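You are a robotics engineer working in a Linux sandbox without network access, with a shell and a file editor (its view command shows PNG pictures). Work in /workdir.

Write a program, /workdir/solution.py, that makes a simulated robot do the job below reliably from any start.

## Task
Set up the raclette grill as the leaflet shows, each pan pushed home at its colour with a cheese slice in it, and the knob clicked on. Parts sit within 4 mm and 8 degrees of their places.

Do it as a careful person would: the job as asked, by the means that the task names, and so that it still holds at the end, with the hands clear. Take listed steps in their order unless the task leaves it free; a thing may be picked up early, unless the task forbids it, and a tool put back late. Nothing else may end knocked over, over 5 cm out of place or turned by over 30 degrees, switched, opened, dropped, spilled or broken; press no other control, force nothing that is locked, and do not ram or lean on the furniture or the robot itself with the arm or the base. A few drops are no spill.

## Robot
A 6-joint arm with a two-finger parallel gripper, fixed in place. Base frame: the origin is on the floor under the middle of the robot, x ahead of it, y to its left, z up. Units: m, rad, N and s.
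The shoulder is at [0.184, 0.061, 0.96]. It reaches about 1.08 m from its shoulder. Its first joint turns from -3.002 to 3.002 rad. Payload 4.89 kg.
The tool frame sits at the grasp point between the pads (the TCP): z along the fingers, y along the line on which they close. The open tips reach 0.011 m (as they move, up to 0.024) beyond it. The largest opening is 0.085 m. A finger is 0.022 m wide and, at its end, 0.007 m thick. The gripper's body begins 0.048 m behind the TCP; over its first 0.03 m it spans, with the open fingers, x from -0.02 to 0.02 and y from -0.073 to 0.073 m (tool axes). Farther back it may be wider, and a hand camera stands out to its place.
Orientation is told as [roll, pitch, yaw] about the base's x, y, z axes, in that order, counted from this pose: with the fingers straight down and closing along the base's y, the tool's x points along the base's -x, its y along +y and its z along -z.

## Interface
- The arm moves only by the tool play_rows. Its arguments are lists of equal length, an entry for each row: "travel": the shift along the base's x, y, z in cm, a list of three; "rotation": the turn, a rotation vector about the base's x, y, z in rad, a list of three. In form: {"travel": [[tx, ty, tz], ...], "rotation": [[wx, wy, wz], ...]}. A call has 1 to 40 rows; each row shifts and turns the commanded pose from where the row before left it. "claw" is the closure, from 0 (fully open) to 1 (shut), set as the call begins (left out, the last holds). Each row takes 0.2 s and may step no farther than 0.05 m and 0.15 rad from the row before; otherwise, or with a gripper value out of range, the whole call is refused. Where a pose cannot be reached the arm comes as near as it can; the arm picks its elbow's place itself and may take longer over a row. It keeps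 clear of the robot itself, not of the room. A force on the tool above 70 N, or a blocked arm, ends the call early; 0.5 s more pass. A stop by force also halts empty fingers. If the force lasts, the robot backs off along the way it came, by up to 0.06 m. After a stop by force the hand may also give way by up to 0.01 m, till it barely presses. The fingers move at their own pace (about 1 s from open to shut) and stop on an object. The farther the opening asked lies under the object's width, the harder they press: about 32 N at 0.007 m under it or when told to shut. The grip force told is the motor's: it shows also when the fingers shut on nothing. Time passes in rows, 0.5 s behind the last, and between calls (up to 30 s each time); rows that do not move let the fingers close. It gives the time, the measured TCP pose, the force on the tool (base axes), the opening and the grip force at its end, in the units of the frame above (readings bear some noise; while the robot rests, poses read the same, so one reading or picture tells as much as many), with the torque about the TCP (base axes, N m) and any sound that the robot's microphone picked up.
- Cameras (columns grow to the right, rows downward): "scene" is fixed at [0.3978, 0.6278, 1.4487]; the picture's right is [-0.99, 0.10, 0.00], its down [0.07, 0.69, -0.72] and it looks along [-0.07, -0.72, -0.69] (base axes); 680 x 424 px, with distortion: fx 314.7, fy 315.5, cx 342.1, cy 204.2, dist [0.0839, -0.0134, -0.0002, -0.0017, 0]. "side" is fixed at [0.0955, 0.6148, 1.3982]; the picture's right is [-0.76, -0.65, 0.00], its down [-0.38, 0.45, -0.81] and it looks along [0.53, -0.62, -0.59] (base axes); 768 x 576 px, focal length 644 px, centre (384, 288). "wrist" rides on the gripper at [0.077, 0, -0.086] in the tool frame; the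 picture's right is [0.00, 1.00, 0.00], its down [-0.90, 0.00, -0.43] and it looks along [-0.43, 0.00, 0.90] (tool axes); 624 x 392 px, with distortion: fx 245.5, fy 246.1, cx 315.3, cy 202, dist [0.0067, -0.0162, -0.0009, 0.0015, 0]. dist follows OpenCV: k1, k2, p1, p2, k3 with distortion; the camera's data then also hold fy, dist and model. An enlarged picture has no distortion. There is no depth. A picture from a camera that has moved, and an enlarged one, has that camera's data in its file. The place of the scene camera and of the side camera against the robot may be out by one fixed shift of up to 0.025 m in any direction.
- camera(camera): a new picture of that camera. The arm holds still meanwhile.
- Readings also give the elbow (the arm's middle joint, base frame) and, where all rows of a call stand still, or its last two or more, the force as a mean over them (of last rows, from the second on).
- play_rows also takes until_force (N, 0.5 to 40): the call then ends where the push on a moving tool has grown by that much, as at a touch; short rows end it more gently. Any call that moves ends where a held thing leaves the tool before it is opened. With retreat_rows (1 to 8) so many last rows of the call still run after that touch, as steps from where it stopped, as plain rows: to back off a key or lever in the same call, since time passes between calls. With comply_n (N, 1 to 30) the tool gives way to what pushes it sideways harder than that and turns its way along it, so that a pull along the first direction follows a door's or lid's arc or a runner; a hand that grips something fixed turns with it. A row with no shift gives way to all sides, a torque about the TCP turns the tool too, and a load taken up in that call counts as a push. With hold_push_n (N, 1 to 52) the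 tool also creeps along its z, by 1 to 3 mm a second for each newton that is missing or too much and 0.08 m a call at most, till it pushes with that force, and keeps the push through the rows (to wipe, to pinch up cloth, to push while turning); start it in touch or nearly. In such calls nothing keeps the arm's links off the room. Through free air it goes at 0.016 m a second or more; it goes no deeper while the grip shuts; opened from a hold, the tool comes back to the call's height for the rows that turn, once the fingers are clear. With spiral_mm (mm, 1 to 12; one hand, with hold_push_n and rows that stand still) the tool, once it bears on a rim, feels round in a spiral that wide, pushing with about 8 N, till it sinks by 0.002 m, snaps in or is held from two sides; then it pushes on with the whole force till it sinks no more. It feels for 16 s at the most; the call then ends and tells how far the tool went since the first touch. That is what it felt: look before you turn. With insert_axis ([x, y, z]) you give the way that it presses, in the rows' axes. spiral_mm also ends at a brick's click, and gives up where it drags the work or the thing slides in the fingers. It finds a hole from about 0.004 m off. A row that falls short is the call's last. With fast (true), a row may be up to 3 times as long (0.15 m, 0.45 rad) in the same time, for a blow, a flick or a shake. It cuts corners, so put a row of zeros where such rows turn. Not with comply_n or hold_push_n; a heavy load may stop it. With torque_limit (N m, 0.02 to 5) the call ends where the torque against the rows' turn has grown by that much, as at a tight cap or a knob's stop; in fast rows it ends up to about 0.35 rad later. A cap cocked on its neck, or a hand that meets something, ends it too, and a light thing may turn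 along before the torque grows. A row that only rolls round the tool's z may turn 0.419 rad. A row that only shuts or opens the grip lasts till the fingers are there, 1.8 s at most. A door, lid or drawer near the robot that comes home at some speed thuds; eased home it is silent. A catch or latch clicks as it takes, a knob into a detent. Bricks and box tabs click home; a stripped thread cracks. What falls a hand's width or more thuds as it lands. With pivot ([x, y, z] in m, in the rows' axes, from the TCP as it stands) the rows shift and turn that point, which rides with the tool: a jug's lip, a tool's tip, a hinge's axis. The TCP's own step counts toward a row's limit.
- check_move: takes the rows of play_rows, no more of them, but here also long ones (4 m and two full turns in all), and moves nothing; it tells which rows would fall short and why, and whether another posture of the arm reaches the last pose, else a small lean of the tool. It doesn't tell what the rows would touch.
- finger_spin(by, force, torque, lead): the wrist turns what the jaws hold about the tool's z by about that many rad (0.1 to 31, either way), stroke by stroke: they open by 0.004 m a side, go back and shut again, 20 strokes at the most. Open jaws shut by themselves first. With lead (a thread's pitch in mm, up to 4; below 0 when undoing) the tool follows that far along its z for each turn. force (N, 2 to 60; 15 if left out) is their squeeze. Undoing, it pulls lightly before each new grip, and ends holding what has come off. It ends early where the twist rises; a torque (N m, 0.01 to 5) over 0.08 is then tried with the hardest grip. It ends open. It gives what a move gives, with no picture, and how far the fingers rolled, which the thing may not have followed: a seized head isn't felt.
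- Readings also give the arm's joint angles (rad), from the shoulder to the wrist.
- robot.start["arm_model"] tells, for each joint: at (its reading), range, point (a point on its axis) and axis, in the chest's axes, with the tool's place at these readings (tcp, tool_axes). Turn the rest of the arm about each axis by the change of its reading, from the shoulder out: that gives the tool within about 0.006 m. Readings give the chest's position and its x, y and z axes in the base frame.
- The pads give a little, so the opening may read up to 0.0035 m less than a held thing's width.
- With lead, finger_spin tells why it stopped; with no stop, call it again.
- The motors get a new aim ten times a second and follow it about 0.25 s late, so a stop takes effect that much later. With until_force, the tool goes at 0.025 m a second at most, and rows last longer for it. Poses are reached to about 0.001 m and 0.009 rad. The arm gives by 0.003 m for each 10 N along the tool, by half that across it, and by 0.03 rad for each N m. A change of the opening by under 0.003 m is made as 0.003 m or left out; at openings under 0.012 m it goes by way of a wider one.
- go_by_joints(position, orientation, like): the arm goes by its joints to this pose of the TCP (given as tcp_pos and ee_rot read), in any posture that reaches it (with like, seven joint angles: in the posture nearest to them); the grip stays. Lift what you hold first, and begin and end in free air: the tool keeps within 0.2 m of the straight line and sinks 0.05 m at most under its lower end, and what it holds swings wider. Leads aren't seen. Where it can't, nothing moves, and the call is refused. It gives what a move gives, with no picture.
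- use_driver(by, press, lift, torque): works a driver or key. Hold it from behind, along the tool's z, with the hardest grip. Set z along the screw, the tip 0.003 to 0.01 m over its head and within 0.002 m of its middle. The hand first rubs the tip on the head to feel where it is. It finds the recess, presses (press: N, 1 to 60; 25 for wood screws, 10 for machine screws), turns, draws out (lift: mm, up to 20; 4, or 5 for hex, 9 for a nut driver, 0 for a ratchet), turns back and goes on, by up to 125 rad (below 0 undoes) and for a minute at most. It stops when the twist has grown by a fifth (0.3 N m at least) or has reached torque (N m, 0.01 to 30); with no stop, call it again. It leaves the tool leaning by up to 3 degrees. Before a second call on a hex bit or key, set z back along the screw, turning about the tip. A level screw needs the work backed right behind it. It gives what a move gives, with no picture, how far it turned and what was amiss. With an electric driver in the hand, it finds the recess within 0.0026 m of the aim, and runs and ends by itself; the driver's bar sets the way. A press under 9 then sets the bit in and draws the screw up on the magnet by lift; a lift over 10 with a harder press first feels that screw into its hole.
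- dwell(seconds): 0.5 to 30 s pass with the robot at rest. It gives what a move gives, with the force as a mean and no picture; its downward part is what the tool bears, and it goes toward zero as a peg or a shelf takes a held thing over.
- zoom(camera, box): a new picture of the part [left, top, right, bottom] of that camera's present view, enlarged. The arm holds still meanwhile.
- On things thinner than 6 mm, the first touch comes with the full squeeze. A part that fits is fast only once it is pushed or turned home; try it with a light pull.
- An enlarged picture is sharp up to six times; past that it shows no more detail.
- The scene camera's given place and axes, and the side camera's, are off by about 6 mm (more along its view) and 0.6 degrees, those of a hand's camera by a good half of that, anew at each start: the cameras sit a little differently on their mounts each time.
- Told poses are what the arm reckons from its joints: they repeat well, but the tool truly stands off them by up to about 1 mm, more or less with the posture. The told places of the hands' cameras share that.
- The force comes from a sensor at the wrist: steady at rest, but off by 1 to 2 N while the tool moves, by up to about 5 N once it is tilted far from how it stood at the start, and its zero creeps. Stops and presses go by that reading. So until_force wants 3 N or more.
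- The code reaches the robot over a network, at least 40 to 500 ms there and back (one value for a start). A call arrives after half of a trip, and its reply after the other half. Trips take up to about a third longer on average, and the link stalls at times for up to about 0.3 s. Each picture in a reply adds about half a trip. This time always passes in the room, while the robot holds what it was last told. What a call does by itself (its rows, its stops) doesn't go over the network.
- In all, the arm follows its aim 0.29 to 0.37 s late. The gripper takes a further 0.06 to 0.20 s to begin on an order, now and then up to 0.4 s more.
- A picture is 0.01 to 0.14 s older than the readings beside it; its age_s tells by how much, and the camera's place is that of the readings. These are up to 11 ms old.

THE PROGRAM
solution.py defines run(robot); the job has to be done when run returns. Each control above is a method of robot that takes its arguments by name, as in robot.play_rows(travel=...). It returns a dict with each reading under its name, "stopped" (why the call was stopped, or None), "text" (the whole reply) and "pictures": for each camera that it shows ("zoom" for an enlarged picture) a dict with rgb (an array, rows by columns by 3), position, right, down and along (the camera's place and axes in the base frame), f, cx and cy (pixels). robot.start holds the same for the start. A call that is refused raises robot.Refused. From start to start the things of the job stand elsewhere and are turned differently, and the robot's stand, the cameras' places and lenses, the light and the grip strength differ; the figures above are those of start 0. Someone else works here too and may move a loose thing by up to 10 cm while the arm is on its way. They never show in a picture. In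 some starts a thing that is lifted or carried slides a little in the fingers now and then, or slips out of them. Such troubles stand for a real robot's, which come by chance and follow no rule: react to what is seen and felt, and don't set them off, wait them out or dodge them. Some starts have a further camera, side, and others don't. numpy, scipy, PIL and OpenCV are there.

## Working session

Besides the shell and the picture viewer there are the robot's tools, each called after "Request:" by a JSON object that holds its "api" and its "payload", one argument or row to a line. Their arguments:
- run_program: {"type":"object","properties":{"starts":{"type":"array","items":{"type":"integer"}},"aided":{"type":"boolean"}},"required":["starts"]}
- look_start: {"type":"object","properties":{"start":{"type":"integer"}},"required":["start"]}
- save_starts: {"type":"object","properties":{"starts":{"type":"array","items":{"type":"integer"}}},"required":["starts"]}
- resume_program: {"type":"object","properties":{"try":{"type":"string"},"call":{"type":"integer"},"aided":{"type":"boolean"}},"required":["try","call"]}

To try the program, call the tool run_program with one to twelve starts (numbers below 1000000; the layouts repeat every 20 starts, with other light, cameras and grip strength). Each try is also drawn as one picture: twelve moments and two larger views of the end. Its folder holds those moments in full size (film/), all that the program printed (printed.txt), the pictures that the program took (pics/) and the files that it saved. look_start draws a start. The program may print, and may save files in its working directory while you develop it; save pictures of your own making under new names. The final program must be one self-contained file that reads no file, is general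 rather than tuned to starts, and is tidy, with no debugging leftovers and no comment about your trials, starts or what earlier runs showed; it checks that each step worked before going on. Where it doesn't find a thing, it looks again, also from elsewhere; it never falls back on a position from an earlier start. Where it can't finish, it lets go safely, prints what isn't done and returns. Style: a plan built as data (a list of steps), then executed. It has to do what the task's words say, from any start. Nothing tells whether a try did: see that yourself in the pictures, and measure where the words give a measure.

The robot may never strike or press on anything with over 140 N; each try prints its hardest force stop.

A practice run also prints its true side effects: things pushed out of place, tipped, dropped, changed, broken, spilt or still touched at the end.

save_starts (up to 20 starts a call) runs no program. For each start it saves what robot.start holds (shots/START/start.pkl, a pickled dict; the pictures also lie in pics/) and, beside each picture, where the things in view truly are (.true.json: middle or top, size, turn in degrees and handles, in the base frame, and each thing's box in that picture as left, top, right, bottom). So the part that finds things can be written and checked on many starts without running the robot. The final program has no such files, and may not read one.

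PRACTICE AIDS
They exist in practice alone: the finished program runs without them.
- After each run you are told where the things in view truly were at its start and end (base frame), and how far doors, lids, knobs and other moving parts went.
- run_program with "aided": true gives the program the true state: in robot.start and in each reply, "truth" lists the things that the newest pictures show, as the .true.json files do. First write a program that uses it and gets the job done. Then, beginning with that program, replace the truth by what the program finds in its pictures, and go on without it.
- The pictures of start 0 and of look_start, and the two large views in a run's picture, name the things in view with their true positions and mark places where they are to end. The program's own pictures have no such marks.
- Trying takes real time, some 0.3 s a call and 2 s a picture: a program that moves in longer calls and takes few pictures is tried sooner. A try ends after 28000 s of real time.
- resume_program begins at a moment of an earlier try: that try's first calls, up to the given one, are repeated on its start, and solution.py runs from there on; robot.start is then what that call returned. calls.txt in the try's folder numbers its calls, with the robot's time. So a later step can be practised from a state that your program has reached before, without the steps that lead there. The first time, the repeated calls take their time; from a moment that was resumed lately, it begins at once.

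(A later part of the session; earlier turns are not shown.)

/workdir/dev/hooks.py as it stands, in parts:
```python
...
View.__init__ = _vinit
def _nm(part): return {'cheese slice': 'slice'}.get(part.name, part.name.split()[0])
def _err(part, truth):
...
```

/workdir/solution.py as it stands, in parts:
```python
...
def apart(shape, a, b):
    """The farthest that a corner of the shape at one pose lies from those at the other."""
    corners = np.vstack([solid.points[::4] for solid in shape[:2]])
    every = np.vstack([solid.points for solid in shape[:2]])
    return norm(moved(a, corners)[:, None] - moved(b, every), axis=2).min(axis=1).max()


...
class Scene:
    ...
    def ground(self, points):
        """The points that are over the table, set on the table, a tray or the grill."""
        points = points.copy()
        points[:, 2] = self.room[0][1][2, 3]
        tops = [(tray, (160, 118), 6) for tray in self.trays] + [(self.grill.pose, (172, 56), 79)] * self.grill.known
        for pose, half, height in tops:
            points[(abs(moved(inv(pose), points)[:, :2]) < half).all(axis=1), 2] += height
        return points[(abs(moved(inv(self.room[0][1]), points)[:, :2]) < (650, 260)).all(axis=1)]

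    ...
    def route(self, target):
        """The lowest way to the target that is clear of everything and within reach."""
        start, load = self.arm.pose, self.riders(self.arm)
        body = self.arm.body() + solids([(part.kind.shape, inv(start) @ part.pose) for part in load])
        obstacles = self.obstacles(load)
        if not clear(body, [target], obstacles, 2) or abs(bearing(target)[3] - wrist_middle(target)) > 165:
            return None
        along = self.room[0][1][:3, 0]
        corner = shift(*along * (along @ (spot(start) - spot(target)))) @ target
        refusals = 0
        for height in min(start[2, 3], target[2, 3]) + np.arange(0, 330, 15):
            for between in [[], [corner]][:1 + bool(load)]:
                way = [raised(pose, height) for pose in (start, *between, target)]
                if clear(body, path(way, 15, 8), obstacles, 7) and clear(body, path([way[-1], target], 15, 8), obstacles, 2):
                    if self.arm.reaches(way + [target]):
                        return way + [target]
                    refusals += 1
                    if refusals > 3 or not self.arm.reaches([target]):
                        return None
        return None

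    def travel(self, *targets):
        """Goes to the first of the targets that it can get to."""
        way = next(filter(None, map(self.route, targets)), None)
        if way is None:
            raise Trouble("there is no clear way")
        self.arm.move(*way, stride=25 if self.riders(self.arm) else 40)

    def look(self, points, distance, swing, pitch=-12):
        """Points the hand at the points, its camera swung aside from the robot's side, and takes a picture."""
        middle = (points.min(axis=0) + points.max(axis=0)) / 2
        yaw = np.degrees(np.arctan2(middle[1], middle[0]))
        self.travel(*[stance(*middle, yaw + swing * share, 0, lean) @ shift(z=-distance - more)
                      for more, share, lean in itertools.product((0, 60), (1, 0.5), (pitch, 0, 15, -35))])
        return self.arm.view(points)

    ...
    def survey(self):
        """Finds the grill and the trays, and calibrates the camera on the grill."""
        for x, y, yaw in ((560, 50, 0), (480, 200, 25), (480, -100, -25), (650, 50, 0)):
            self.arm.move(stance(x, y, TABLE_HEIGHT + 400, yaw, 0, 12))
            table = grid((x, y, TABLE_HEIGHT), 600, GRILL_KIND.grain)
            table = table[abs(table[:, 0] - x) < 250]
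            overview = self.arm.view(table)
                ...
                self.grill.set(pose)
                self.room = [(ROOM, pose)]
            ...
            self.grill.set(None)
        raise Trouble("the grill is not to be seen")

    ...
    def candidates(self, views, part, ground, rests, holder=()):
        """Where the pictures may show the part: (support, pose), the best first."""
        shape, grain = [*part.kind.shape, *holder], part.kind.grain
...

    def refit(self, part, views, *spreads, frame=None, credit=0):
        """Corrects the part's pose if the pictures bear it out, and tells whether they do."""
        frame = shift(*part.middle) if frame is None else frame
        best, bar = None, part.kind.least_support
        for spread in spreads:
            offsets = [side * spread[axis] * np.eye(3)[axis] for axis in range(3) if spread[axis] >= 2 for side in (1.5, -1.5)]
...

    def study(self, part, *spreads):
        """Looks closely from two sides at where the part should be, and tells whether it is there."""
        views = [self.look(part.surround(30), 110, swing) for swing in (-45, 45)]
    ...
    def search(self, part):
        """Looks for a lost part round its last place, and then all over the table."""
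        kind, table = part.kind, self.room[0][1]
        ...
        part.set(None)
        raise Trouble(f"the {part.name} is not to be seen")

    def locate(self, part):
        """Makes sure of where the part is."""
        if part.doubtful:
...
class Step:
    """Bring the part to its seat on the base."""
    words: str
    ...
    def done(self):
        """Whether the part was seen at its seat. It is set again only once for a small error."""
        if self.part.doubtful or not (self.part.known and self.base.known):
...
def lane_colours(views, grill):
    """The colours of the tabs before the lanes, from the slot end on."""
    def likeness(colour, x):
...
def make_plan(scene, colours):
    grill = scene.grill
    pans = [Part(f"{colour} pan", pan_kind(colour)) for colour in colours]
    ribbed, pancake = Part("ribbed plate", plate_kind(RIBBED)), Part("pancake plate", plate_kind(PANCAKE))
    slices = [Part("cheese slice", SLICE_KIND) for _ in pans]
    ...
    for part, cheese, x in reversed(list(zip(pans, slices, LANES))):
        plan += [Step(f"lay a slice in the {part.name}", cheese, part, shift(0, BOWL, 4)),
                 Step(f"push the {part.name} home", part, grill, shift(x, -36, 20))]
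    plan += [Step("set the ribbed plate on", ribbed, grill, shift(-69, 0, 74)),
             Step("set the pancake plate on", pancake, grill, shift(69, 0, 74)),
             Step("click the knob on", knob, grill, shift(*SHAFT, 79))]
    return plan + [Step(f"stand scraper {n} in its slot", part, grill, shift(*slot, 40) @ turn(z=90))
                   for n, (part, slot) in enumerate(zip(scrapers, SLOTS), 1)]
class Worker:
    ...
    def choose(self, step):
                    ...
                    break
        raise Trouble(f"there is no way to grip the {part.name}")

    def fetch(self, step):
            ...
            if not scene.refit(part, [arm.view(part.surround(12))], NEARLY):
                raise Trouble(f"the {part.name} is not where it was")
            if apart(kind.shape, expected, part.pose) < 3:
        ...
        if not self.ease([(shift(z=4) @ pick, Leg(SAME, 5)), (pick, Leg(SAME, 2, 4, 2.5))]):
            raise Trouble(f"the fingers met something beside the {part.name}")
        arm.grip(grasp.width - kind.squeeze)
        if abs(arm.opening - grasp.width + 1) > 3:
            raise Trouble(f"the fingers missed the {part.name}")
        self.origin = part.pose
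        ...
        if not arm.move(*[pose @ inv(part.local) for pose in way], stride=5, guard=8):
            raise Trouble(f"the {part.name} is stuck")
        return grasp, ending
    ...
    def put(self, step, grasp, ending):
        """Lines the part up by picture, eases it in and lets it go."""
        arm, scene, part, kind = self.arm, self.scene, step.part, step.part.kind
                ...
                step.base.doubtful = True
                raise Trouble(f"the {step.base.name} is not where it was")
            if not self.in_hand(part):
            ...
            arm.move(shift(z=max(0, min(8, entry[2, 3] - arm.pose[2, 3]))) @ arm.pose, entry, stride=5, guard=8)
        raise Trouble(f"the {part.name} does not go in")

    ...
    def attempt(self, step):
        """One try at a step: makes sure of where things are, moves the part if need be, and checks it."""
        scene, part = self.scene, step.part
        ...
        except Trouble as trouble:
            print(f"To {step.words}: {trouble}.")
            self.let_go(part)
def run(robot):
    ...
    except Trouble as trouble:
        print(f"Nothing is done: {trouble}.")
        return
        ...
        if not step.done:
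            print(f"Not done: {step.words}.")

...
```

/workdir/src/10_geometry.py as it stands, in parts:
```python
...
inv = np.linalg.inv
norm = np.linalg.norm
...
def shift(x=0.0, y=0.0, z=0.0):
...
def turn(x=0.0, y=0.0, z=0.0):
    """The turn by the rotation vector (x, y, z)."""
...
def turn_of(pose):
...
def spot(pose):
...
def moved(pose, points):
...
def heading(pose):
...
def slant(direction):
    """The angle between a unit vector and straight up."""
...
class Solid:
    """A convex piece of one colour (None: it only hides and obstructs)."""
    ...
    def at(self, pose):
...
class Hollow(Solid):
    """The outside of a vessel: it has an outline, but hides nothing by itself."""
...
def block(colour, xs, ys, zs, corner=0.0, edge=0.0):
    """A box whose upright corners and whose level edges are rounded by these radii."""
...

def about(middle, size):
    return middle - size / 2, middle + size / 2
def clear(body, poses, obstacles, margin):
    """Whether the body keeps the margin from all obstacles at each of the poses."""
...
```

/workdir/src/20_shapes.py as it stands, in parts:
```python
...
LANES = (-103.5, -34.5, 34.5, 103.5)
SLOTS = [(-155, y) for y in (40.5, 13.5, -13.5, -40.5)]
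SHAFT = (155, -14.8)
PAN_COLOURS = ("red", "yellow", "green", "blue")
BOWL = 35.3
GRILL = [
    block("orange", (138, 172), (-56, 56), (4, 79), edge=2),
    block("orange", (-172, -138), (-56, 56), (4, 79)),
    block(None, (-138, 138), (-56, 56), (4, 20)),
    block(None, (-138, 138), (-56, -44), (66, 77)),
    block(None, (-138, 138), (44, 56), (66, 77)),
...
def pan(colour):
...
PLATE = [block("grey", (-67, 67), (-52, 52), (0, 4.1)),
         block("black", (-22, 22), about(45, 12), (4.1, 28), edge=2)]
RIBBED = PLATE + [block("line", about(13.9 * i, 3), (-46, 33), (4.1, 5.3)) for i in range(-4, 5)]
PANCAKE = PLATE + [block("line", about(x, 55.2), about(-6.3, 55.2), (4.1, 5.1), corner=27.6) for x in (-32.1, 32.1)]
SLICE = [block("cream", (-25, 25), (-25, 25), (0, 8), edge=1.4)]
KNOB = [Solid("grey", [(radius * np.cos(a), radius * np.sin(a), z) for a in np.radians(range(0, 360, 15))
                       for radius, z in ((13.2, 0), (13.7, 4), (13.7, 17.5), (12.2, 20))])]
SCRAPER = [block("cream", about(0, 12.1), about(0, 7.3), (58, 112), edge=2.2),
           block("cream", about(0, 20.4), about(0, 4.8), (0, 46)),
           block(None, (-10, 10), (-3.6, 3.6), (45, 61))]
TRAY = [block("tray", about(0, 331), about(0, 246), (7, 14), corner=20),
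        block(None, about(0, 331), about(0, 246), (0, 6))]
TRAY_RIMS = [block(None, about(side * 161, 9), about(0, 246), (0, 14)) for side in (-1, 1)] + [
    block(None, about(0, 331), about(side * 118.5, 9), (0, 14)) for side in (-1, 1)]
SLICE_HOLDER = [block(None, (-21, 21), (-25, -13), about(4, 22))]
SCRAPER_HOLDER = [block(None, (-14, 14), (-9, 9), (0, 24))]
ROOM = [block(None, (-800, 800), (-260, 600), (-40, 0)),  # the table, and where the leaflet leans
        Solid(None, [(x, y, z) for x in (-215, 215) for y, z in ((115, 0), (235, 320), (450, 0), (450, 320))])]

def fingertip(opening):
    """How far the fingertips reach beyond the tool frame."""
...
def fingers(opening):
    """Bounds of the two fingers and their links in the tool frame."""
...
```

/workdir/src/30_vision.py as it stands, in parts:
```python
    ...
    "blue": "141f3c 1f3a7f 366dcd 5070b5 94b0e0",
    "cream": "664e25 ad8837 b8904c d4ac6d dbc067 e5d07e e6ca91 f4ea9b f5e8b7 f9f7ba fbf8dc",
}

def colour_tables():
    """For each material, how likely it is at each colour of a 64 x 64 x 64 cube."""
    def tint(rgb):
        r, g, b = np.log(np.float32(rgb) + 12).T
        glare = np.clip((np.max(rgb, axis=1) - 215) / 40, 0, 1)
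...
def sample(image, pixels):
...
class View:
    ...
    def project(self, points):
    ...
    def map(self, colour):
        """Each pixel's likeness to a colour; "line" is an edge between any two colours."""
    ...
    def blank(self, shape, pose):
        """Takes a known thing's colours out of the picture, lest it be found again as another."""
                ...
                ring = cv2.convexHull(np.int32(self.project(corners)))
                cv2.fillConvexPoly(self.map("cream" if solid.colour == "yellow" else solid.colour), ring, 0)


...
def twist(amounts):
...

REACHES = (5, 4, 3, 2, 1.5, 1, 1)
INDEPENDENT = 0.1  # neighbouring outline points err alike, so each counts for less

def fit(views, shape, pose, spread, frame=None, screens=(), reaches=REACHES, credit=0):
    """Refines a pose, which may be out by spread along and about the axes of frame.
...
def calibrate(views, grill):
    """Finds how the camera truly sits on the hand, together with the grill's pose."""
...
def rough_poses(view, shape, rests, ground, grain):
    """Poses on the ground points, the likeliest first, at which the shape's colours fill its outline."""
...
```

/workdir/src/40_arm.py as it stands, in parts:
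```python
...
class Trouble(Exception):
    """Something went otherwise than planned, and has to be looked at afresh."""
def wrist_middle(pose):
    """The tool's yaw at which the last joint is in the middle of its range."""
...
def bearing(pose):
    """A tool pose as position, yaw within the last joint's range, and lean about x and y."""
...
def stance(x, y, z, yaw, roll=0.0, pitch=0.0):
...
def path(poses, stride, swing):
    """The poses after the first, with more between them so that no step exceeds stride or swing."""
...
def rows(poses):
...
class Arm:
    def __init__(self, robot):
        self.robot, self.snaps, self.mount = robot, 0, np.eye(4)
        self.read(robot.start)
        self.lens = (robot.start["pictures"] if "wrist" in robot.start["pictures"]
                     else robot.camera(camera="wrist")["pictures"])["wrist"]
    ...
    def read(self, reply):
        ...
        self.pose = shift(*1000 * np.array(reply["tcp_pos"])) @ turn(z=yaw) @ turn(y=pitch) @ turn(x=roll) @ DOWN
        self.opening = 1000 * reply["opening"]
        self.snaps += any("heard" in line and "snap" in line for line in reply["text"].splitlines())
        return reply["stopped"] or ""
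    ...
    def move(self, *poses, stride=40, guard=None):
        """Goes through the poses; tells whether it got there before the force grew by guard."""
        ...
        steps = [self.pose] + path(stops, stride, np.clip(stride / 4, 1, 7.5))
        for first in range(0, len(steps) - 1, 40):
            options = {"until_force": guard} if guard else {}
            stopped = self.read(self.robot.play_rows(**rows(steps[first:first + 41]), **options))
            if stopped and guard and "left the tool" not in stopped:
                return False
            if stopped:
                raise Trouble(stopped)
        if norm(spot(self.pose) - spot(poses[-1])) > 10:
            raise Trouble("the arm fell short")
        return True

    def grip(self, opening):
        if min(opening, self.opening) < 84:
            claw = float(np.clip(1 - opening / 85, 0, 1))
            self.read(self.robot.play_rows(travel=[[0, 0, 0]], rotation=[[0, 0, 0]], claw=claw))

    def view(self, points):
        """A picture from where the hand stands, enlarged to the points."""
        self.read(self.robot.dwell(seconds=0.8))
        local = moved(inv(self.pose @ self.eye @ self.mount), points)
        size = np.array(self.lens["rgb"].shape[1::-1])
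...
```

```bash
cd /workdir; cp -r src /tmp/src_017; python - <<'E'
import re
def sub(f,a,b):
    s=open(f).read(); assert s.count(a)==1,(f,a,s.count(a)); open(f,'w').write(s.replace(a,b))
f='src/20_shapes.py'
sub(f,'''RIBBED = PLATE + [block("line", about(13.9 * i, 3), (-46, 33), (4.1, 5.3)) for i in range(-4, 5)]
PANCAKE = PLATE + [block("line", about(x, 55.2), about(-6.3, 55.2), (4.1, 5.1), corner=27.6) for x in (-32.1, 32.1)]
''','''RIBBED = PLATE + [block("line", about(14 * i, 3), (-46, 33), (4.1, 5.3)) for i in range(-4, 5)]
PANCAKE = PLATE + [Hollow("line", lathed((radius, 4.4), (radius, 4.5)) + (x, -6.1, 0))
                   for x in (-32.1, 32.1) for radius in (26.5, 28.9)]
''')
sub(f,'''KNOB = [Solid("grey", [(radius * np.cos(a), radius * np.sin(a), z) for a in np.radians(range(0, 360, 15))
                       for radius, z in ((13.2, 0), (13.7, 4), (13.7, 17.5), (12.2, 20))])]
SCRAPER = [block("cream", about(0, 12.1), about(0, 7.3), (58, 112), edge=2.2),
           block("cream", about(0, 20.4), about(0, 4.8), (0, 46)),
           block(None, (-10, 10), (-3.6, 3.6), (45, 61))]
''','''KNOB = [Solid("grey", lathed((13.2, 0), (13.7, 4), (13.7, 17.5), (12.2, 20)))]
SCRAPER = [block("cream", about(0, 12.1), about(0, 7.3), (57, 112), edge=2.2),
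           Solid("cream", [(i * x, j * y, z) for i in (-1, 1) for j in (-1, 1)
                           for x, y, z in ((10.2, 1.5, 0), (10.2, 2.5, 14), (10.2, 2.5, 48), (5.5, 2.5, 59.5))])]
''')
sub(f,'SCRAPER_HOLDER = [block(None, (-14, 14), (-9, 9), (0, 24))]','SCRAPER_HOLDER = [block(None, (-15, 15), (-8, 8), (0, 24))]')
sub(f,'((115, 0), (235, 320), (450, 0), (450, 320))','((160, 0), (260, 320), (450, 0), (450, 320))')
f='src/10_geometry.py'
sub(f,'''def about(middle, size):''','''def lathed(*profile):
    """Points on circles about the z axis, one for each (radius, z)."""
    return np.array([(radius * np.cos(a), radius * np.sin(a), z)
                     for a in np.radians(range(0, 360, 12)) for radius, z in profile])


def about(middle, size):''')
f='src/30_vision.py'
sub(f,'"cream": "664e25 ad8837','"cream": "664e25 8e623a a67c4e ad8837')
sub(f,'''                cv2.fillConvexPoly(self.map("cream" if solid.colour == "yellow" else solid.colour), ring, 0)
''','''                for colour in (solid.colour, LOOKALIKES.get(solid.colour, solid.colour)):
                    cv2.fillConvexPoly(self.map(colour), ring, 0)
''')
sub(f,'''}


def colour_tables''','''}
LOOKALIKES = {"yellow": "cream", "orange": "red"}


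def colour_tables''')
sub(f,'''REACHES = (5, 4, 3, 2, 1.5, 1, 1)
''','''FINE = (1, 1, 1)  # how far from the outline edges are sought, round by round
REACHES = (5, 4, 3, 2, 1.5, 1, 1)
''')
f='src/40_arm.py'
sub(f,'''        self.robot, self.snaps, self.mount = robot, 0, np.eye(4)
''','''        self.robot, self.snaps, self.mount = robot, 0, np.eye(4)
        self.still_holds = lambda: False  # asked when the robot reports that a held thing has left
''')
sub(f,'''        self.opening = 1000 * reply["opening"]
''','''        self.opening, self.burden = 1000 * reply["opening"], -reply["wrist_force"][2]
''')
sub(f,'''        for first in range(0, len(steps) - 1, 40):
            options = {"until_force": guard} if guard else {}
            stopped = self.read(self.robot.play_rows(**rows(steps[first:first + 41]), **options))
            if stopped and guard and "left the tool" not in stopped:
                return False
            if stopped:
                raise Trouble(stopped)
''','''        options = {"until_force": guard} if guard else {}
        while len(steps) > 1:
            stopped = self.read(self.robot.play_rows(**rows(steps[:41]), **options))
            if not stopped:
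                steps = steps[40:]
            elif "left the tool" in stopped:
                if not self.still_holds():
                    raise Trouble("it slipped out of the fingers")
                nearest = np.argmin([norm(bearing(step) - bearing(self.pose)) for step in steps[:41]])
                steps = [self.pose] + path([self.pose, *steps[nearest + 1:]], stride, 7.5)
            elif guard:
                return False
            else:
                raise Trouble(stopped)
''')
sub(f,'''    def view(self, points):
        """A picture from where the hand stands, enlarged to the points."""
        self.read(self.robot.dwell(seconds=0.8))
''','''    def click(self):
        """Presses what it holds down, feeling round for the seat, and tells whether it was heard to snap on."""
        before = self.snaps
        self.read(self.robot.play_rows(**rows([self.pose] * 6), hold_push_n=28, spiral_mm=4, insert_axis=[0, 0, -1]))
        return self.snaps > before

    def rest(self):
        self.read(self.robot.dwell(seconds=0.8))

    def view(self, points):
        """A picture from where the hand stands, enlarged to the points."""
        self.rest()
''')
E
cat > src/50_kinds.py <<'E'
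# ---------------------------------------------------------------- how each kind of part is handled

SAME = np.eye(4)
ALLOWED = (3.6, 7)  # a little inside the 4 mm and 8 degrees that the task allows

# How far a pose may be out, along and about x, y and z.
STEADY = (1, 1, 0.02, 0.02, 0.02, 0.4)
NEARLY = (4, 4, 0.1, 0.02, 0.02, 1)
LEVEL = (8, 8, 0.5, 0.02, 0.02, 20)
SEATED = (3, 3, 2, 2, 2, 2.5)
TILTED = (8, 8, 8, 15, 15, 15)
SLID = [(2, 0.02, 2, 0.02, 3, 0.02), (4, 0.02, 5, 0.02, 10, 0.02)]  # between the pads, in the tool's axes


def spun(pose, step, span=360):
    return [turn(z=angle) @ pose for angle in np.arange(0, span, step)]


@dataclass
class Grasp:
    """The fingertips' place in the part's frame, and the part's width between them."""
    tip: tuple
    spin: float
    lean: float
    width: float

    @property
    def tool(self):
        return stance(*self.tip, self.spin, 0, self.lean) @ shift(z=-fingertip(self.width))


@dataclass
class Leg:
    """A guarded stretch of the way in. A touch within slack of its end counts as getting there."""
    end: np.ndarray
    stride: float
    guard: float = 4
    slack: float = 1


@dataclass
class Kind:
    shape: list
    rests: list                # poses on level ground as it is laid out
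    least_support: float
    strays: list = ()          # further poses on level ground, once it has fallen or been moved
    twins: list = (SAME,)      # turns that leave it looking the same
    grasps: list = ()          # the best first
    endings: list = (SAME,)    # poses against its seat at which it may be let go
    entry: tuple = (0, 0, 45)  # where it is lined up, from that ending
    way_in: list = ()
    tolerance: tuple = ALLOWED
    weight: float = 0.3
    lift: float = 30
    draw: float = 0            # how far it has to be drawn back to come free of the grill
    squeeze: float = 85        # how far under its width the fingers are told to shut
    shows: bool = False        # whether the camera sees enough of it in the fingers
    clicks: bool = False
    holder: list = ()
    grain: float = 3           # the step in which it is searched for


def pan_kind(colour):
    """A pan is set down in the mouth of its lane and slid home between the pointed dividers."""
    return Kind(
        pan(colour), spun(SAME, 10), 0.45,
        grasps=[Grasp((0, y, 5), 90, lean, 16) for y in (-55, -35) for lean in (14, 0, -15)], entry=(0, -102, 20),
        way_in=[Leg(shift(0, -79, 20), 5), Leg(shift(0, -79, 0), 2, 3, 17), Leg(shift(0, -5, 1), 4, 6),
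                Leg(shift(0, 1.2, 0.5), 1, 4, 5)],
        tolerance=(2.5, 3), weight=1.4, draw=100)


def plate_kind(shape, side):
    """A plate is set down on its outer back corner, slid against the two walls there, and levelled."""
    def tipped(x, y, z, outward, backward):
        corner = np.array([67 * side, 52, 0])
        return shift(x * side, y, z) @ shift(*corner) @ turn(-backward, outward * side) @ shift(*-corner)

    return Kind(
        shape, spun(SAME, 10), 0.42,
        grasps=[Grasp((0, 45, 11), spin, lean, 12) for lean in (0, 15, -15) for spin in (0, 180)],
        way_in=[Leg(tipped(-3, -3, 12, 3.5, 4), 5), Leg(tipped(-3, -3, -1.5, 3.5, 4), 1.5, 3, 9),
                *[Leg(tipped(x, y, -0.7, outward, backward), 2, 12, 5) for x, y, outward, backward in (
                    (1.7, -3, 3.5, 4), (1.7, -3, 0, 4), (1.2, 1.7, 0, 4), (0.8, 1.2, 0, 0))]],
        tolerance=(3, 3), weight=2.7, grain=6)


ON_EDGE = shift(0, 4, 25) @ turn(x=90)
SLICE_KIND = Kind(
    SLICE, [turn(z=angle) @ ON_EDGE for angle in (75, 90, 105)], 0.5, strays=spun(SAME, 15, 90) + spun(ON_EDGE, 15, 180),
    twins=spun(SAME, 90) + spun(shift(z=8) @ turn(y=180), 90),
    grasps=[Grasp((0, 11, z), 90 * side, lean * side, 50) for z, lean in ((4, 60), (4.5, 25), (1.5, 0)) for side in (1, -1)],
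    endings=spun(shift(0, -24.2, 1.5) @ turn(x=25) @ shift(0, 25, 0), 90), entry=(0, 0, 35),
    way_in=[Leg(shift(z=4), 5), Leg(SAME, 1.5, 3, 3)], squeeze=2.5, shows=True, holder=SLICE_HOLDER)
KNOB_KIND = Kind(
    KNOB, [SAME], 0.33, strays=spun(shift(0, 10, 14) @ turn(x=90), 20), twins=spun(SAME, 90),
    grasps=[Grasp((0, 0, 9), spin, 0, 27.5) for spin in (0, 45)], endings=spun(SAME, 90),
    way_in=[Leg(shift(z=16), 5), Leg(shift(z=8), 1.5, 3, 8)], tolerance=(3.6, 90), clicks=True)
SCRAPER_KIND = Kind(
    SCRAPER, [turn(z=90)], 0.33, strays=spun(shift(0, 56, 3.6) @ turn(x=90), 6), twins=spun(SAME, 180),
    grasps=[Grasp((0, 0, 92), 0, 0, 7)] + [Grasp((0, -1.5, 92), 90, lean, 12) for lean in (-45, 45)],
    endings=spun(SAME, 180) + spun(shift(z=22), 180), entry=(0, 0, 55),
    way_in=[Leg(shift(z=7), 3), Leg(shift(z=-0.7), 1.5, 3, 8)], lift=45, shows=True, holder=SCRAPER_HOLDER)
GRILL_KIND = Kind(GRILL, [turn(z=angle) for angle in range(-130, -49, 5)], 0.35, grain=8)
TRAY_KIND = Kind(TRAY, [turn(z=angle) for angle in range(-25, 26, 5)], 0.4, grain=8)


class Part:
    """A thing whose pose is kept against what bears it: the hand, the grill, a pan, or else the room."""

    def __init__(self, name, kind):
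        self.name, self.kind, self.base, self.local = name, kind, None, None
        self.doubtful, self.laid_out, self.searches = True, True, 0

    @property
    def known(self):
        return self.local is not None and (not isinstance(self.base, Part) or self.base.known)

    @property
    def pose(self):
        return self.local if self.base is None else self.base.pose @ self.local

    @property
    def middle(self):
        points = np.vstack([solid.points for solid in self.kind.shape])
        return moved(self.pose, (points.min(axis=0) + points.max(axis=0)) / 2)

    def set(self, pose, base=None):
        self.base, self.local = base, pose if base is None else inv(base.pose) @ pose

    def rides(self, base):
        return self.base is base or isinstance(self.base, Part) and self.base.rides(base)

    def surround(self, margin):
        points = np.vstack([moved(self.pose, solid.points) for solid in self.kind.shape])
        return np.vstack([points + margin * step for step in np.r_[np.eye(3), -np.eye(3)]])


E
cat > src/60_scene.py <<'E'
# ---------------------------------------------------------------- the table and what lies on it

TABLE_HEIGHT = 740  # roughly; the grill's pose gives it exactly
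SAG = 20            # how far a carried part may sink in the fingers


def grid(middle, radius, grain):
    steps = np.arange(-radius, radius, grain)
    return np.stack(np.meshgrid(steps, steps, [0.0]), axis=-1).reshape(-1, 3) + middle


def patch(middle, depth, width):
    return middle + np.array(list(itertools.product((-depth, depth), (-width, width), (0, 50))))


def apart(shape, a, b):
    """The farthest that a corner of the shape at one pose lies from those at the other."""
    corners = np.vstack([solid.points[::4] for solid in shape[:2]])
    every = np.vstack([solid.points for solid in shape[:2]])
    return norm(moved(a, corners)[:, None] - moved(b, every), axis=2).min(axis=1).max()


def distinct(shape, poses, gap, count):
    kept = []
    for pose in poses:
        if len(kept) < count and all(apart(shape, pose, other) > gap for other in kept):
            kept.append(pose)
    return kept


def at_height(pose, height):
    return shift(z=height - pose[2, 3]) @ pose


def solids(things):
    return [solid.at(pose) for shape, pose in things for solid in shape if solid.colour != "line"]


class Scene:
    def __init__(self, arm):
        self.arm, self.grill, self.table = arm, Part("grill", GRILL_KIND), None
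        self.parts, self.trays, self.holders = [], [], []

    def known(self):
        return [part for part in [self.grill, *self.parts] if part.known]

    def riders(self, base):
        return [part for part in self.known() if part.rides(base)]

    def screens(self, part):
        return [(other.kind.shape, other.pose) for other in self.known() if other is not part] + self.holders

    def obstacles(self, without=()):
        things = [(part.kind.shape, part.pose) for part in self.known() if part not in without]
        return solids(things + [(TRAY[1:] + TRAY_RIMS, tray) for tray in self.trays] + self.holders + [(ROOM, self.table)])

    def ground(self, points):
        """The points that are over the table, set on the table, a tray or the grill."""
        points = points.copy()
        points[:, 2] = self.table[2, 3]
        tops = [(tray, (160, 118), 6) for tray in self.trays] + [(self.grill.pose, (172, 56), 79)] * self.grill.known
        for pose, half, height in tops:
            points[(abs(moved(inv(pose), points)[:, :2]) < half).all(axis=1), 2] += height
        return points[(abs(moved(inv(self.table), points)[:, :2]) < (650, 260)).all(axis=1)]

    # ---- getting about

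    def route(self, target):
        """The lowest way to the target that is clear of everything and within reach."""
        start, load = self.arm.pose, self.riders(self.arm)
        carried = solids([(part.kind.shape, inv(start) @ part.pose) for part in load])
        body, obstacles = self.arm.body() + carried, self.obstacles(load)
        if not clear(body, [target], obstacles, 2) or abs(bearing(target)[3] - wrist_middle(target)) > 165:
            return None
        along = self.table[:3, 0]
        corner = shift(*along * (along @ (spot(start) - spot(target)))) @ target
        refusals = 0
        for height in min(start[2, 3], target[2, 3]) + np.arange(0, 330, 10 if load else 20):
            for between in [[], [at_height(corner, height)]][:1 + bool(load)]:
                way = [at_height(start, max(height, start[2, 3])), *between,
                       at_height(target, height if load else max(height, target[2, 3]))]
                steps = path(way, 15, 8)
                if (clear(carried, [shift(z=-SAG) @ step for step in steps], obstacles, 11)
                        and clear(body, steps, obstacles, 9) and clear(body, path([way[-1], target], 15, 8), obstacles, 2)):
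                    if self.arm.reaches(way + [target]):
                        return way + [target]
                    refusals += 1
                    if refusals > 5 or not self.arm.reaches([target]):
                        return None
        return None

    def travel(self, *targets):
        """Goes to the first of the targets that it can get to."""
        way = next(filter(None, map(self.route, targets)), None)
        if way is None:
            raise Trouble("there is no clear way")
        self.arm.move(*way, stride=25 if self.riders(self.arm) else 40)

    def look(self, points, distance, swing, pitch=-12):
        """Points the hand at the points, its camera swung aside from the robot's side, and takes a picture."""
        middle = (points.min(axis=0) + points.max(axis=0)) / 2
        yaw = np.degrees(np.arctan2(middle[1], middle[0]))
        self.travel(*[stance(*middle, yaw + swing * share, 0, lean) @ shift(z=-distance - more)
                      for more, share, lean in itertools.product((0, 60), (1, 0.5), (pitch, 0, 15, -35))])
        return self.arm.view(points)

    def overview(self, x, y, yaw):
        """A picture of the whole table from above (x, y), and the points on the table that it is to show."""
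        self.arm.move(at_height(self.arm.pose, max(self.arm.pose[2, 3], TABLE_HEIGHT + 300)),
                      stance(x, y, TABLE_HEIGHT + 400, yaw, 0, 12))
        points = grid((x, y, TABLE_HEIGHT if self.table is None else self.table[2, 3]), 600, GRILL_KIND.grain)
        points = points[abs(points[:, 0] - x) < 250]
        return self.arm.view(points), points

    # ---- finding things

    def survey(self):
        """Finds the grill, and calibrates the camera on it."""
        for vantage in ((560, 50, 0), (480, 200, 25), (480, -100, -25), (650, 50, 0)):
            view, points = self.overview(*vantage)
            for _, pose in self.candidates([view], self.grill, points, GRILL_KIND.rests)[:1]:
                self.grill.set(pose)
                self.table = pose
                views = [self.look(self.grill.surround(15), 150, swing, 0) for swing in (0, 55, -55)]
                self.arm.mount, self.table = calibrate(views, pose)
                self.grill.set(self.table)
                if self.refit(self.grill, views, STEADY):
                    self.grill.doubtful = self.grill.laid_out = False
                    return views
            self.grill.set(None)
            self.table, self.arm.mount = None, SAME
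        raise Trouble("the grill is not to be seen")

    def take_stock(self):
        """Finds the trays at both sides of the grill, and on them the parts that still lie as laid out."""
        parts, sights = [part for part in self.parts if part.laid_out], []
        view, points = self.overview(*np.clip(spot(self.table)[:2], (500, -100), (650, 250)), 0)
        self.trays = []
        for side in (-1, 1):
            beside = points[side * moved(inv(self.table), points)[:, 0] > 250]
            found = [tray for _, tray in self.candidates([view], Part("tray", TRAY_KIND), beside, TRAY_KIND.rests)[:1]]
            self.trays += found
            middle = spot(found[0]) if found else moved(self.table, (side * 335, 0, 0))
            sights.append((middle, [self.look(patch(middle, 150, 110), 200, side * swing) for swing in (-35, 35)]))
        self.holders = []
        for part in parts:
            part.set(None)
        for _, views in sights:
            self.blank_known(views)
        for part in parts:
            self.find_laid_out(part, sights)
        for kind in (SLICE_KIND, SCRAPER_KIND):  # like parts are used from the nearest on
            row = [part for part in parts if part.kind is kind]
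            poses = sorted((part.pose for part in row if part.known), key=lambda pose: pose[0, 3])
            for part, pose in itertools.zip_longest(row, poses):
                part.set(pose)
        for part in parts:
            part.doubtful = not part.known

    def find_laid_out(self, part, sights):
        kind, found = part.kind, []
        for middle, views in sights:
            ground = self.ground(grid(middle, 165, kind.grain))
            found += [(support, pose, views) for support, pose in self.candidates(
                views, part, ground[abs(ground[:, 1] - middle[1]) < 125], kind.rests, kind.holder)]
        if found:
            _, pose, views = max(found, key=lambda item: item[0])
            part.set(pose)
            if kind.holder:  # holders stand square on their tray, whose turn is the easier to see
                tray = min(self.trays, key=lambda tray: norm(spot(tray) - part.middle), default=pose)
                angle = (heading(tray) - heading(pose) + 45) % 90 - 45
                part.set(shift(*part.middle) @ turn(z=angle) @ shift(*-part.middle) @ pose)
                self.holders.append((kind.holder, part.pose))
                self.refit(part, views, NEARLY[:5] + (0.2,))
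            for view in views:
                view.blank(kind.shape, part.pose)

    def blank_known(self, views):
        for view, part in itertools.product(views, self.known()):
            if not part.doubtful:
                view.blank(part.kind.shape, part.pose)

    def candidates(self, views, part, ground, rests, holder=()):
        """Where the pictures may show the part: (support, pose), the best first."""
        shape, grain = [*part.kind.shape, *holder], part.kind.grain
        rough = [pose for view in views for pose in distinct(shape, rough_poses(view, shape, rests, ground, grain), 5 * grain, 4)]
        fits = [fit(views, shape, pose, LEVEL, screens=self.screens(part), reaches=(2 * grain, 1.5 * grain) + REACHES)
                for pose in distinct(shape, rough, grain, 8)]
        return sorted([(support, pose) for pose, support in fits if support > 0.7 * part.kind.least_support],
                      key=lambda item: -item[0])

    def refit(self, part, views, *spreads, frame=None, credit=0):
        """Corrects the part's pose if the pictures bear it out, and tells whether they do.

        The small correction is tried first; a larger one has to fit clearly better.
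        """
        frame = shift(*part.middle) if frame is None else frame
        starts = [(spreads[0], np.zeros(6), FINE)]
        for spread in spreads:
            offsets = [side * step for step in np.diag(spread) if step.max() >= 3 for side in (1.5, -1.5)]
            starts += [(spread, offset, REACHES) for offset in [np.zeros(6), *offsets]]
        best, bar = None, part.kind.least_support
        for spread, offset, reaches in starts:
            if bar < 0.85:
                start = frame @ twist(offset) @ inv(frame) @ part.pose
                pose, support = fit(views, part.kind.shape, start, spread, frame, self.screens(part), reaches, credit)
                if support > bar:
                    best, bar = pose, support + 0.05
        if best is not None:
            part.set(best, part.base)
        return best is not None

    def study(self, part, *spreads):
        """Looks closely from two sides at where the part should be, and tells whether it is there."""
        views = [self.look(part.surround(30), 110, swing) for swing in (-45, 45)]
        if part.base is not None and not self.refit(part.base, views, STEADY, credit=20):
            part.base.doubtful = True
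        part.doubtful = not self.refit(part, views, *spreads)
        for rider in self.parts:
            if rider.base is part and rider.doubtful and not part.doubtful:
                rider.doubtful = not self.refit(rider, views, SEATED, credit=10)
        return not part.doubtful

    def search(self, part):
        """Looks for a lost part round its last place, and then all over the table."""
        kind = part.kind
        places = [moved(self.table, (x, y, 0)) for x in (-540, -335, -110, 110, 335, 540) for y in (-110, 60)]
        if part.known:
            last = np.r_[part.middle[:2], self.table[2, 3]]
            places = [last] + sorted(places, key=lambda place: norm(place - last))
        for middle in places * (part.searches < 2):
            part.set(None)
            with suppress(Trouble):
                views = [self.look(patch(middle, 130, 130), 180, swing) for swing in (-35, 35)]
                self.blank_known(views)
                ground = self.ground(grid(middle, 150, kind.grain))
                for _, pose in self.candidates(views, part, ground, [*kind.rests, *kind.strays])[:2]:
                    part.set(pose)
                    if self.study(part, LEVEL, TILTED):
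                        return
        part.set(None)
        part.searches += 1
        raise Trouble(f"the {part.name} is not to be seen")

    def locate(self, part):
        """Makes sure of where the part is."""
        if part.doubtful:
            self.arm.grip(85)
            spreads = (SEATED, TILTED) if part.base else (NEARLY, LEVEL, TILTED)
            if not (part.known and self.study(part, *spreads)) and part.laid_out:
                self.take_stock()
            if part.doubtful:
                part.laid_out = False
                self.search(part)

    def inspect(self):
        """Looks the grill over, and doubts each part on it that does not show where it was left."""
        self.arm.grip(85)
        views = [self.look(self.grill.surround(50), 180, swing, 0) for swing in (-45, 45)]
        self.grill.doubtful = not self.refit(self.grill, views, STEADY)
        for part in self.parts:
            if part.base is self.grill:
                _, support = fit(views, part.kind.shape, part.pose, STEADY, None, self.screens(part), FINE, credit=5)
                part.doubtful |= support < part.kind.least_support


E
cat > src/70_job.py <<'E'
# ---------------------------------------------------------------- the job

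TRIES = 6
HOVER = 70
NUDGES = [shift(x, y) for x, y in ((0, 0), (0, 0), (2, 0), (-2, 0), (0, 2), (0, -2))]


@dataclass(eq=False)
class Step:
    """Bring the part to its seat on the base."""
    words: str
    part: Part
    base: Part
    seat: np.ndarray
    look_first: bool = False  # the base can't be seen once the part is in hand
    tries: int = 0
    placings: int = 0

    @property
    def goal(self):
        return self.base.pose @ self.seat

    @property
    def done(self):
        """Whether the part was seen at its seat. It is set again only once for a small error."""
        if self.part.doubtful or not (self.part.known and self.base.known):
            return False
        distance, angle = self.part.kind.tolerance if self.placings < 2 else np.maximum(self.part.kind.tolerance, ALLOWED)
        errors = [inv(self.goal) @ self.part.pose @ twin for twin in self.part.kind.twins]
        return any(norm(spot(error)) < distance and norm(turn_of(error)) < angle and slant(error[:3, 2]) < ALLOWED[1]
                   for error in errors)


def lane_colours(views, grill):
    """The colours of the tabs before the lanes, from the slot end on."""
    def likeness(colour, x):
        tab = moved(grill, [(x + dx, y, z) for dx in (-12, 0, 12) for y, z in ((-56, 13), (-53, 20))])
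        return sum(sample(view.map(colour), view.project(tab)).sum() for view in views)

    return max(itertools.permutations(PAN_COLOURS), key=lambda order: sum(map(likeness, order, LANES)))


def make_plan(grill, colours):
    """The leaflet's steps. The heating rods bar the way to a pan that is home, so each gets its slice first."""
    plan = []
    for colour, x in reversed(list(zip(colours, LANES))):
        part = Part(f"{colour} pan", pan_kind(colour))
        plan += [Step(f"lay a slice in the {part.name}", Part("cheese slice", SLICE_KIND), part, shift(0, BOWL, 4)),
                 Step(f"push the {part.name} home", part, grill, shift(x, -36, 20), look_first=True)]
    for name, shape, side in (("ribbed plate", RIBBED, -1), ("pancake plate", PANCAKE, 1)):
        plan += [Step(f"set the {name} on", Part(name, plate_kind(shape, side)), grill, shift(69 * side, 0, 74))]
    plan += [Step("click the knob on", Part("knob", KNOB_KIND), grill, shift(*SHAFT, 79))]
    return plan + [Step(f"stand scraper {n} in its slot", Part("scraper", SCRAPER_KIND), grill, shift(*slot, 40) @ turn(z=90))
                   for n, slot in enumerate(SLOTS, 1)]


class Worker:
    def __init__(self, scene):
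        self.scene, self.arm = scene, scene.arm
        self.part, self.grasp, self.origin = None, None, None  # what was gripped last, how, and where
        self.arm.still_holds = self.holds

    def choose(self, step):
        """The best way to grip the part that is clear and well in reach both where it lies and at its seat."""
        part, kind = step.part, step.part.kind
        here, there = self.scene.obstacles(), self.scene.obstacles([part, *self.scene.riders(part)])
        options = []
        for (rank, grasp), twin, ending in itertools.product(enumerate(kind.grasps), kind.twins, kind.endings):
            pick, put = part.pose @ twin @ grasp.tool, step.goal @ ending @ grasp.tool
            leans = [slant(-tool[:3, 2]) for tool in (pick, put)]
            twists = [abs(bearing(tool)[3] - wrist_middle(tool)) for tool in (pick, put)]
            if max(leans) < 52 and max(twists) < 160:
                swing = abs(bearing(pick)[3] - bearing(put)[3])
                options.append((30 * rank + sum(leans) / 2 + 2 * ending[2, 3] + (swing + sum(twists)) / 20,
                                grasp, twin, ending, pick, put))
        for _, grasp, twin, ending, pick, put in sorted(options, key=lambda option: option[0]):
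            entry = step.goal @ shift(*kind.entry) @ ending @ grasp.tool
            for spare in (16, 7):
                if clear(self.arm.body(grasp.width + spare), [shift(z=z) @ pick for z in (0, 15, 30, 50)], here, 0.2):
                    if clear(self.arm.body(grasp.width + 6), [put], there, 0.2) and self.arm.reaches(
                            [shift(5, 0, HOVER) @ pick, shift(-5) @ pick, shift(z=HOVER) @ pick,
                             shift(5, 0, 20) @ entry, shift(-5) @ entry, put]):
                        return grasp, twin, ending, spare
                    break
        raise Trouble(f"there is no way to grip the {part.name}")

    def fetch(self, step):
        """Takes the part up, and tells how it is to end."""
        arm, scene, part, kind = self.arm, self.scene, step.part, step.part.kind
        arm.grip(85)
        for _ in range(3):
            grasp, twin, ending, spare = self.choose(step)
            expected, part.doubtful = part.pose, True
            scene.travel(*[shift(z=HOVER + more) @ part.pose @ twin @ grasp.tool for more in (0, 40)])
            if not scene.refit(part, [arm.view(part.surround(12))], NEARLY):
                raise Trouble(f"the {part.name} is not where it was")
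            if apart(kind.shape, expected, part.pose) < 3:
                break
        part.set(part.pose @ twin, part.base)
        pick, unladen = part.pose @ grasp.tool, arm.burden
        arm.grip(grasp.width + spare)
        arm.move(shift(z=35) @ pick)
        if not self.ease([(shift(z=4) @ pick, Leg(SAME, 5)), (pick, Leg(SAME, 2, 4, 2.5))]):
            raise Trouble(f"the fingers met something beside the {part.name}")
        arm.grip(grasp.width - kind.squeeze)
        self.part, self.grasp, self.origin = part, grasp, part.pose
        if not self.gripping():
            raise Trouble(f"the fingers missed the {part.name}")
        off = inv(arm.pose) @ pick
        part.set(arm.pose @ shift(*spot(off) * (1, 0, 1)) @ turn(y=turn_of(off)[1]) @ inv(grasp.tool), arm)
        for rider in scene.riders(part):
            rider.doubtful = True
        self.lift(part, unladen)
        return ending

    def lift(self, part, unladen):
        """Lifts the part a little, makes sure by its weight that nothing comes along, and takes it out."""
        arm, kind = self.arm, part.kind
        free = arm.move(shift(z=8) @ arm.pose, stride=3, guard=8)
        arm.rest()
        if not free or arm.burden - unladen > kind.weight + 1.5:
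            raise Trouble(f"the {part.name} is stuck")
        part.laid_out = False
        out = shift(z=kind.lift - 8) @ part.pose
        if kind.draw and not clear(kind.shape, [out], solids([(GRILL, self.scene.grill.pose)]), 1):
            out = part.pose @ shift(y=-kind.draw)
        if not arm.move(out @ inv(part.local), stride=5, guard=8):
            raise Trouble(f"the {part.name} is caught")

    def ease(self, legs):
        """Goes along (tool pose, leg) pairs and tells whether it came to the end; if not, it backs out."""
        lack, trail = np.zeros(3), []
        for target, leg in legs:
            trail.append(self.arm.pose)
            if not self.arm.move(shift(*lack) @ target, stride=leg.stride, guard=leg.guard):
                short = spot(self.arm.pose) - spot(target) - lack
                if norm(short) > leg.slack:
                    self.arm.move(*reversed(trail), stride=5, guard=10)
                    return False
                lack[2] += short[2]
        return True

    def gripping(self):
        return abs(self.arm.opening - self.grasp.width + 1) < 3

    def holds(self):
        """Whether the part is still in the fingers. Where the camera sees it there, its pose is corrected."""
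        arm, part = self.arm, self.part
        if part is None or part.base is not arm:
            return False
        arm.rest()
        seen = self.gripping() and part.kind.shows and self.scene.refit(
            part, [arm.view(part.surround(12))], *SLID, frame=arm.pose @ shift(z=12), credit=10)
        return seen or self.gripping() and part.kind.squeeze > 10

    def put(self, step, ending):
        """Lines the part up by picture, eases it in and lets it go."""
        arm, scene, part, kind = self.arm, self.scene, step.part, step.part.kind

        def tool(offset):
            return step.goal @ offset @ ending @ inv(part.local)

        for nudge in NUDGES:
            scene.travel(tool(shift(*kind.entry)))
            if not self.holds():
                raise Trouble(f"the {part.name} is no longer in the fingers")
            if not scene.refit(step.base, [arm.view(patch(spot(step.goal), 80, 80))], STEADY, NEARLY, credit=20):
                step.base.doubtful = True
                raise Trouble(f"the {step.base.name} is not where it was")
            entry = tool(nudge @ shift(*kind.entry))
            arm.move(entry, stride=10)
            if self.ease([(tool(nudge @ leg.end), leg) for leg in kind.way_in]):
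                if not kind.clicks or arm.click():
                    step.placings += 1
                    part.set(step.goal, step.base)
                    return self.release()
                if not arm.move(entry, stride=5, guard=8):
                    raise Trouble(f"the {part.name} is caught")
        raise Trouble(f"the {part.name} does not go in")

    def release(self):
        self.arm.grip(self.arm.opening + 12)
        self.arm.move(shift(z=35) @ self.arm.pose, stride=10)

    def let_go(self):
        """After a mishap, sets what is still held back where it came from, or else straight down."""
        arm, part = self.arm, self.part
        if self.holds():
            rest = self.origin @ inv(part.local)
            try:
                if norm(spot(arm.pose) - spot(rest)) > part.kind.lift + 1:
                    self.scene.travel(shift(z=part.kind.lift) @ rest)
            except Trouble:
                rest = shift(z=self.scene.table[2, 3] - part.surround(0)[:, 2].min()) @ arm.pose
            with suppress(Trouble):
                arm.move(rest, stride=2, guard=4)
        if part is not None and part.base is arm:
            near = norm(spot(part.pose) - spot(self.origin)) < 10
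            part.set(None if part.laid_out else self.origin if near else part.pose)
        with suppress(Trouble):
            self.release()

    def attempt(self, step):
        """One try at a step: makes sure of where things are, moves the part if need be, and checks it."""
        scene, part = self.scene, step.part
        step.tries += 1
        step.base.doubtful |= step.look_first
        try:
            for thing in (scene.grill, step.base, part):
                scene.locate(thing)
            if not step.done:
                self.put(step, self.fetch(step))
                scene.locate(part)
        except Trouble as trouble:
            print(f"To {step.words}: {trouble}.")
            self.let_go()

    def carry_out(self, plan):
        while step := next((step for step in plan if not step.done and step.tries < TRIES), None):
            self.attempt(step)


def run(robot):
    scene = Scene(Arm(robot))
    try:
        plan = make_plan(scene.grill, lane_colours(scene.survey(), scene.grill.pose))
        scene.parts = sorted((step.part for step in plan), key=lambda part: -part.kind.least_support * (not part.kind.holder))
        scene.take_stock()
    except Trouble as trouble:
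        print(f"Nothing is done: {trouble}.")
        return
    worker = Worker(scene)
    worker.carry_out(plan)
    with suppress(Trouble):
        scene.inspect()
    worker.carry_out(plan)
    with suppress(Trouble):
        scene.travel(*[stance(500, y, scene.table[2, 3] + 330, 0) for y in (0, -200)])
    for step in plan:
        if not step.done:
            print(f"Not done: {step.words}.")
E
```

```text
(no output)
```

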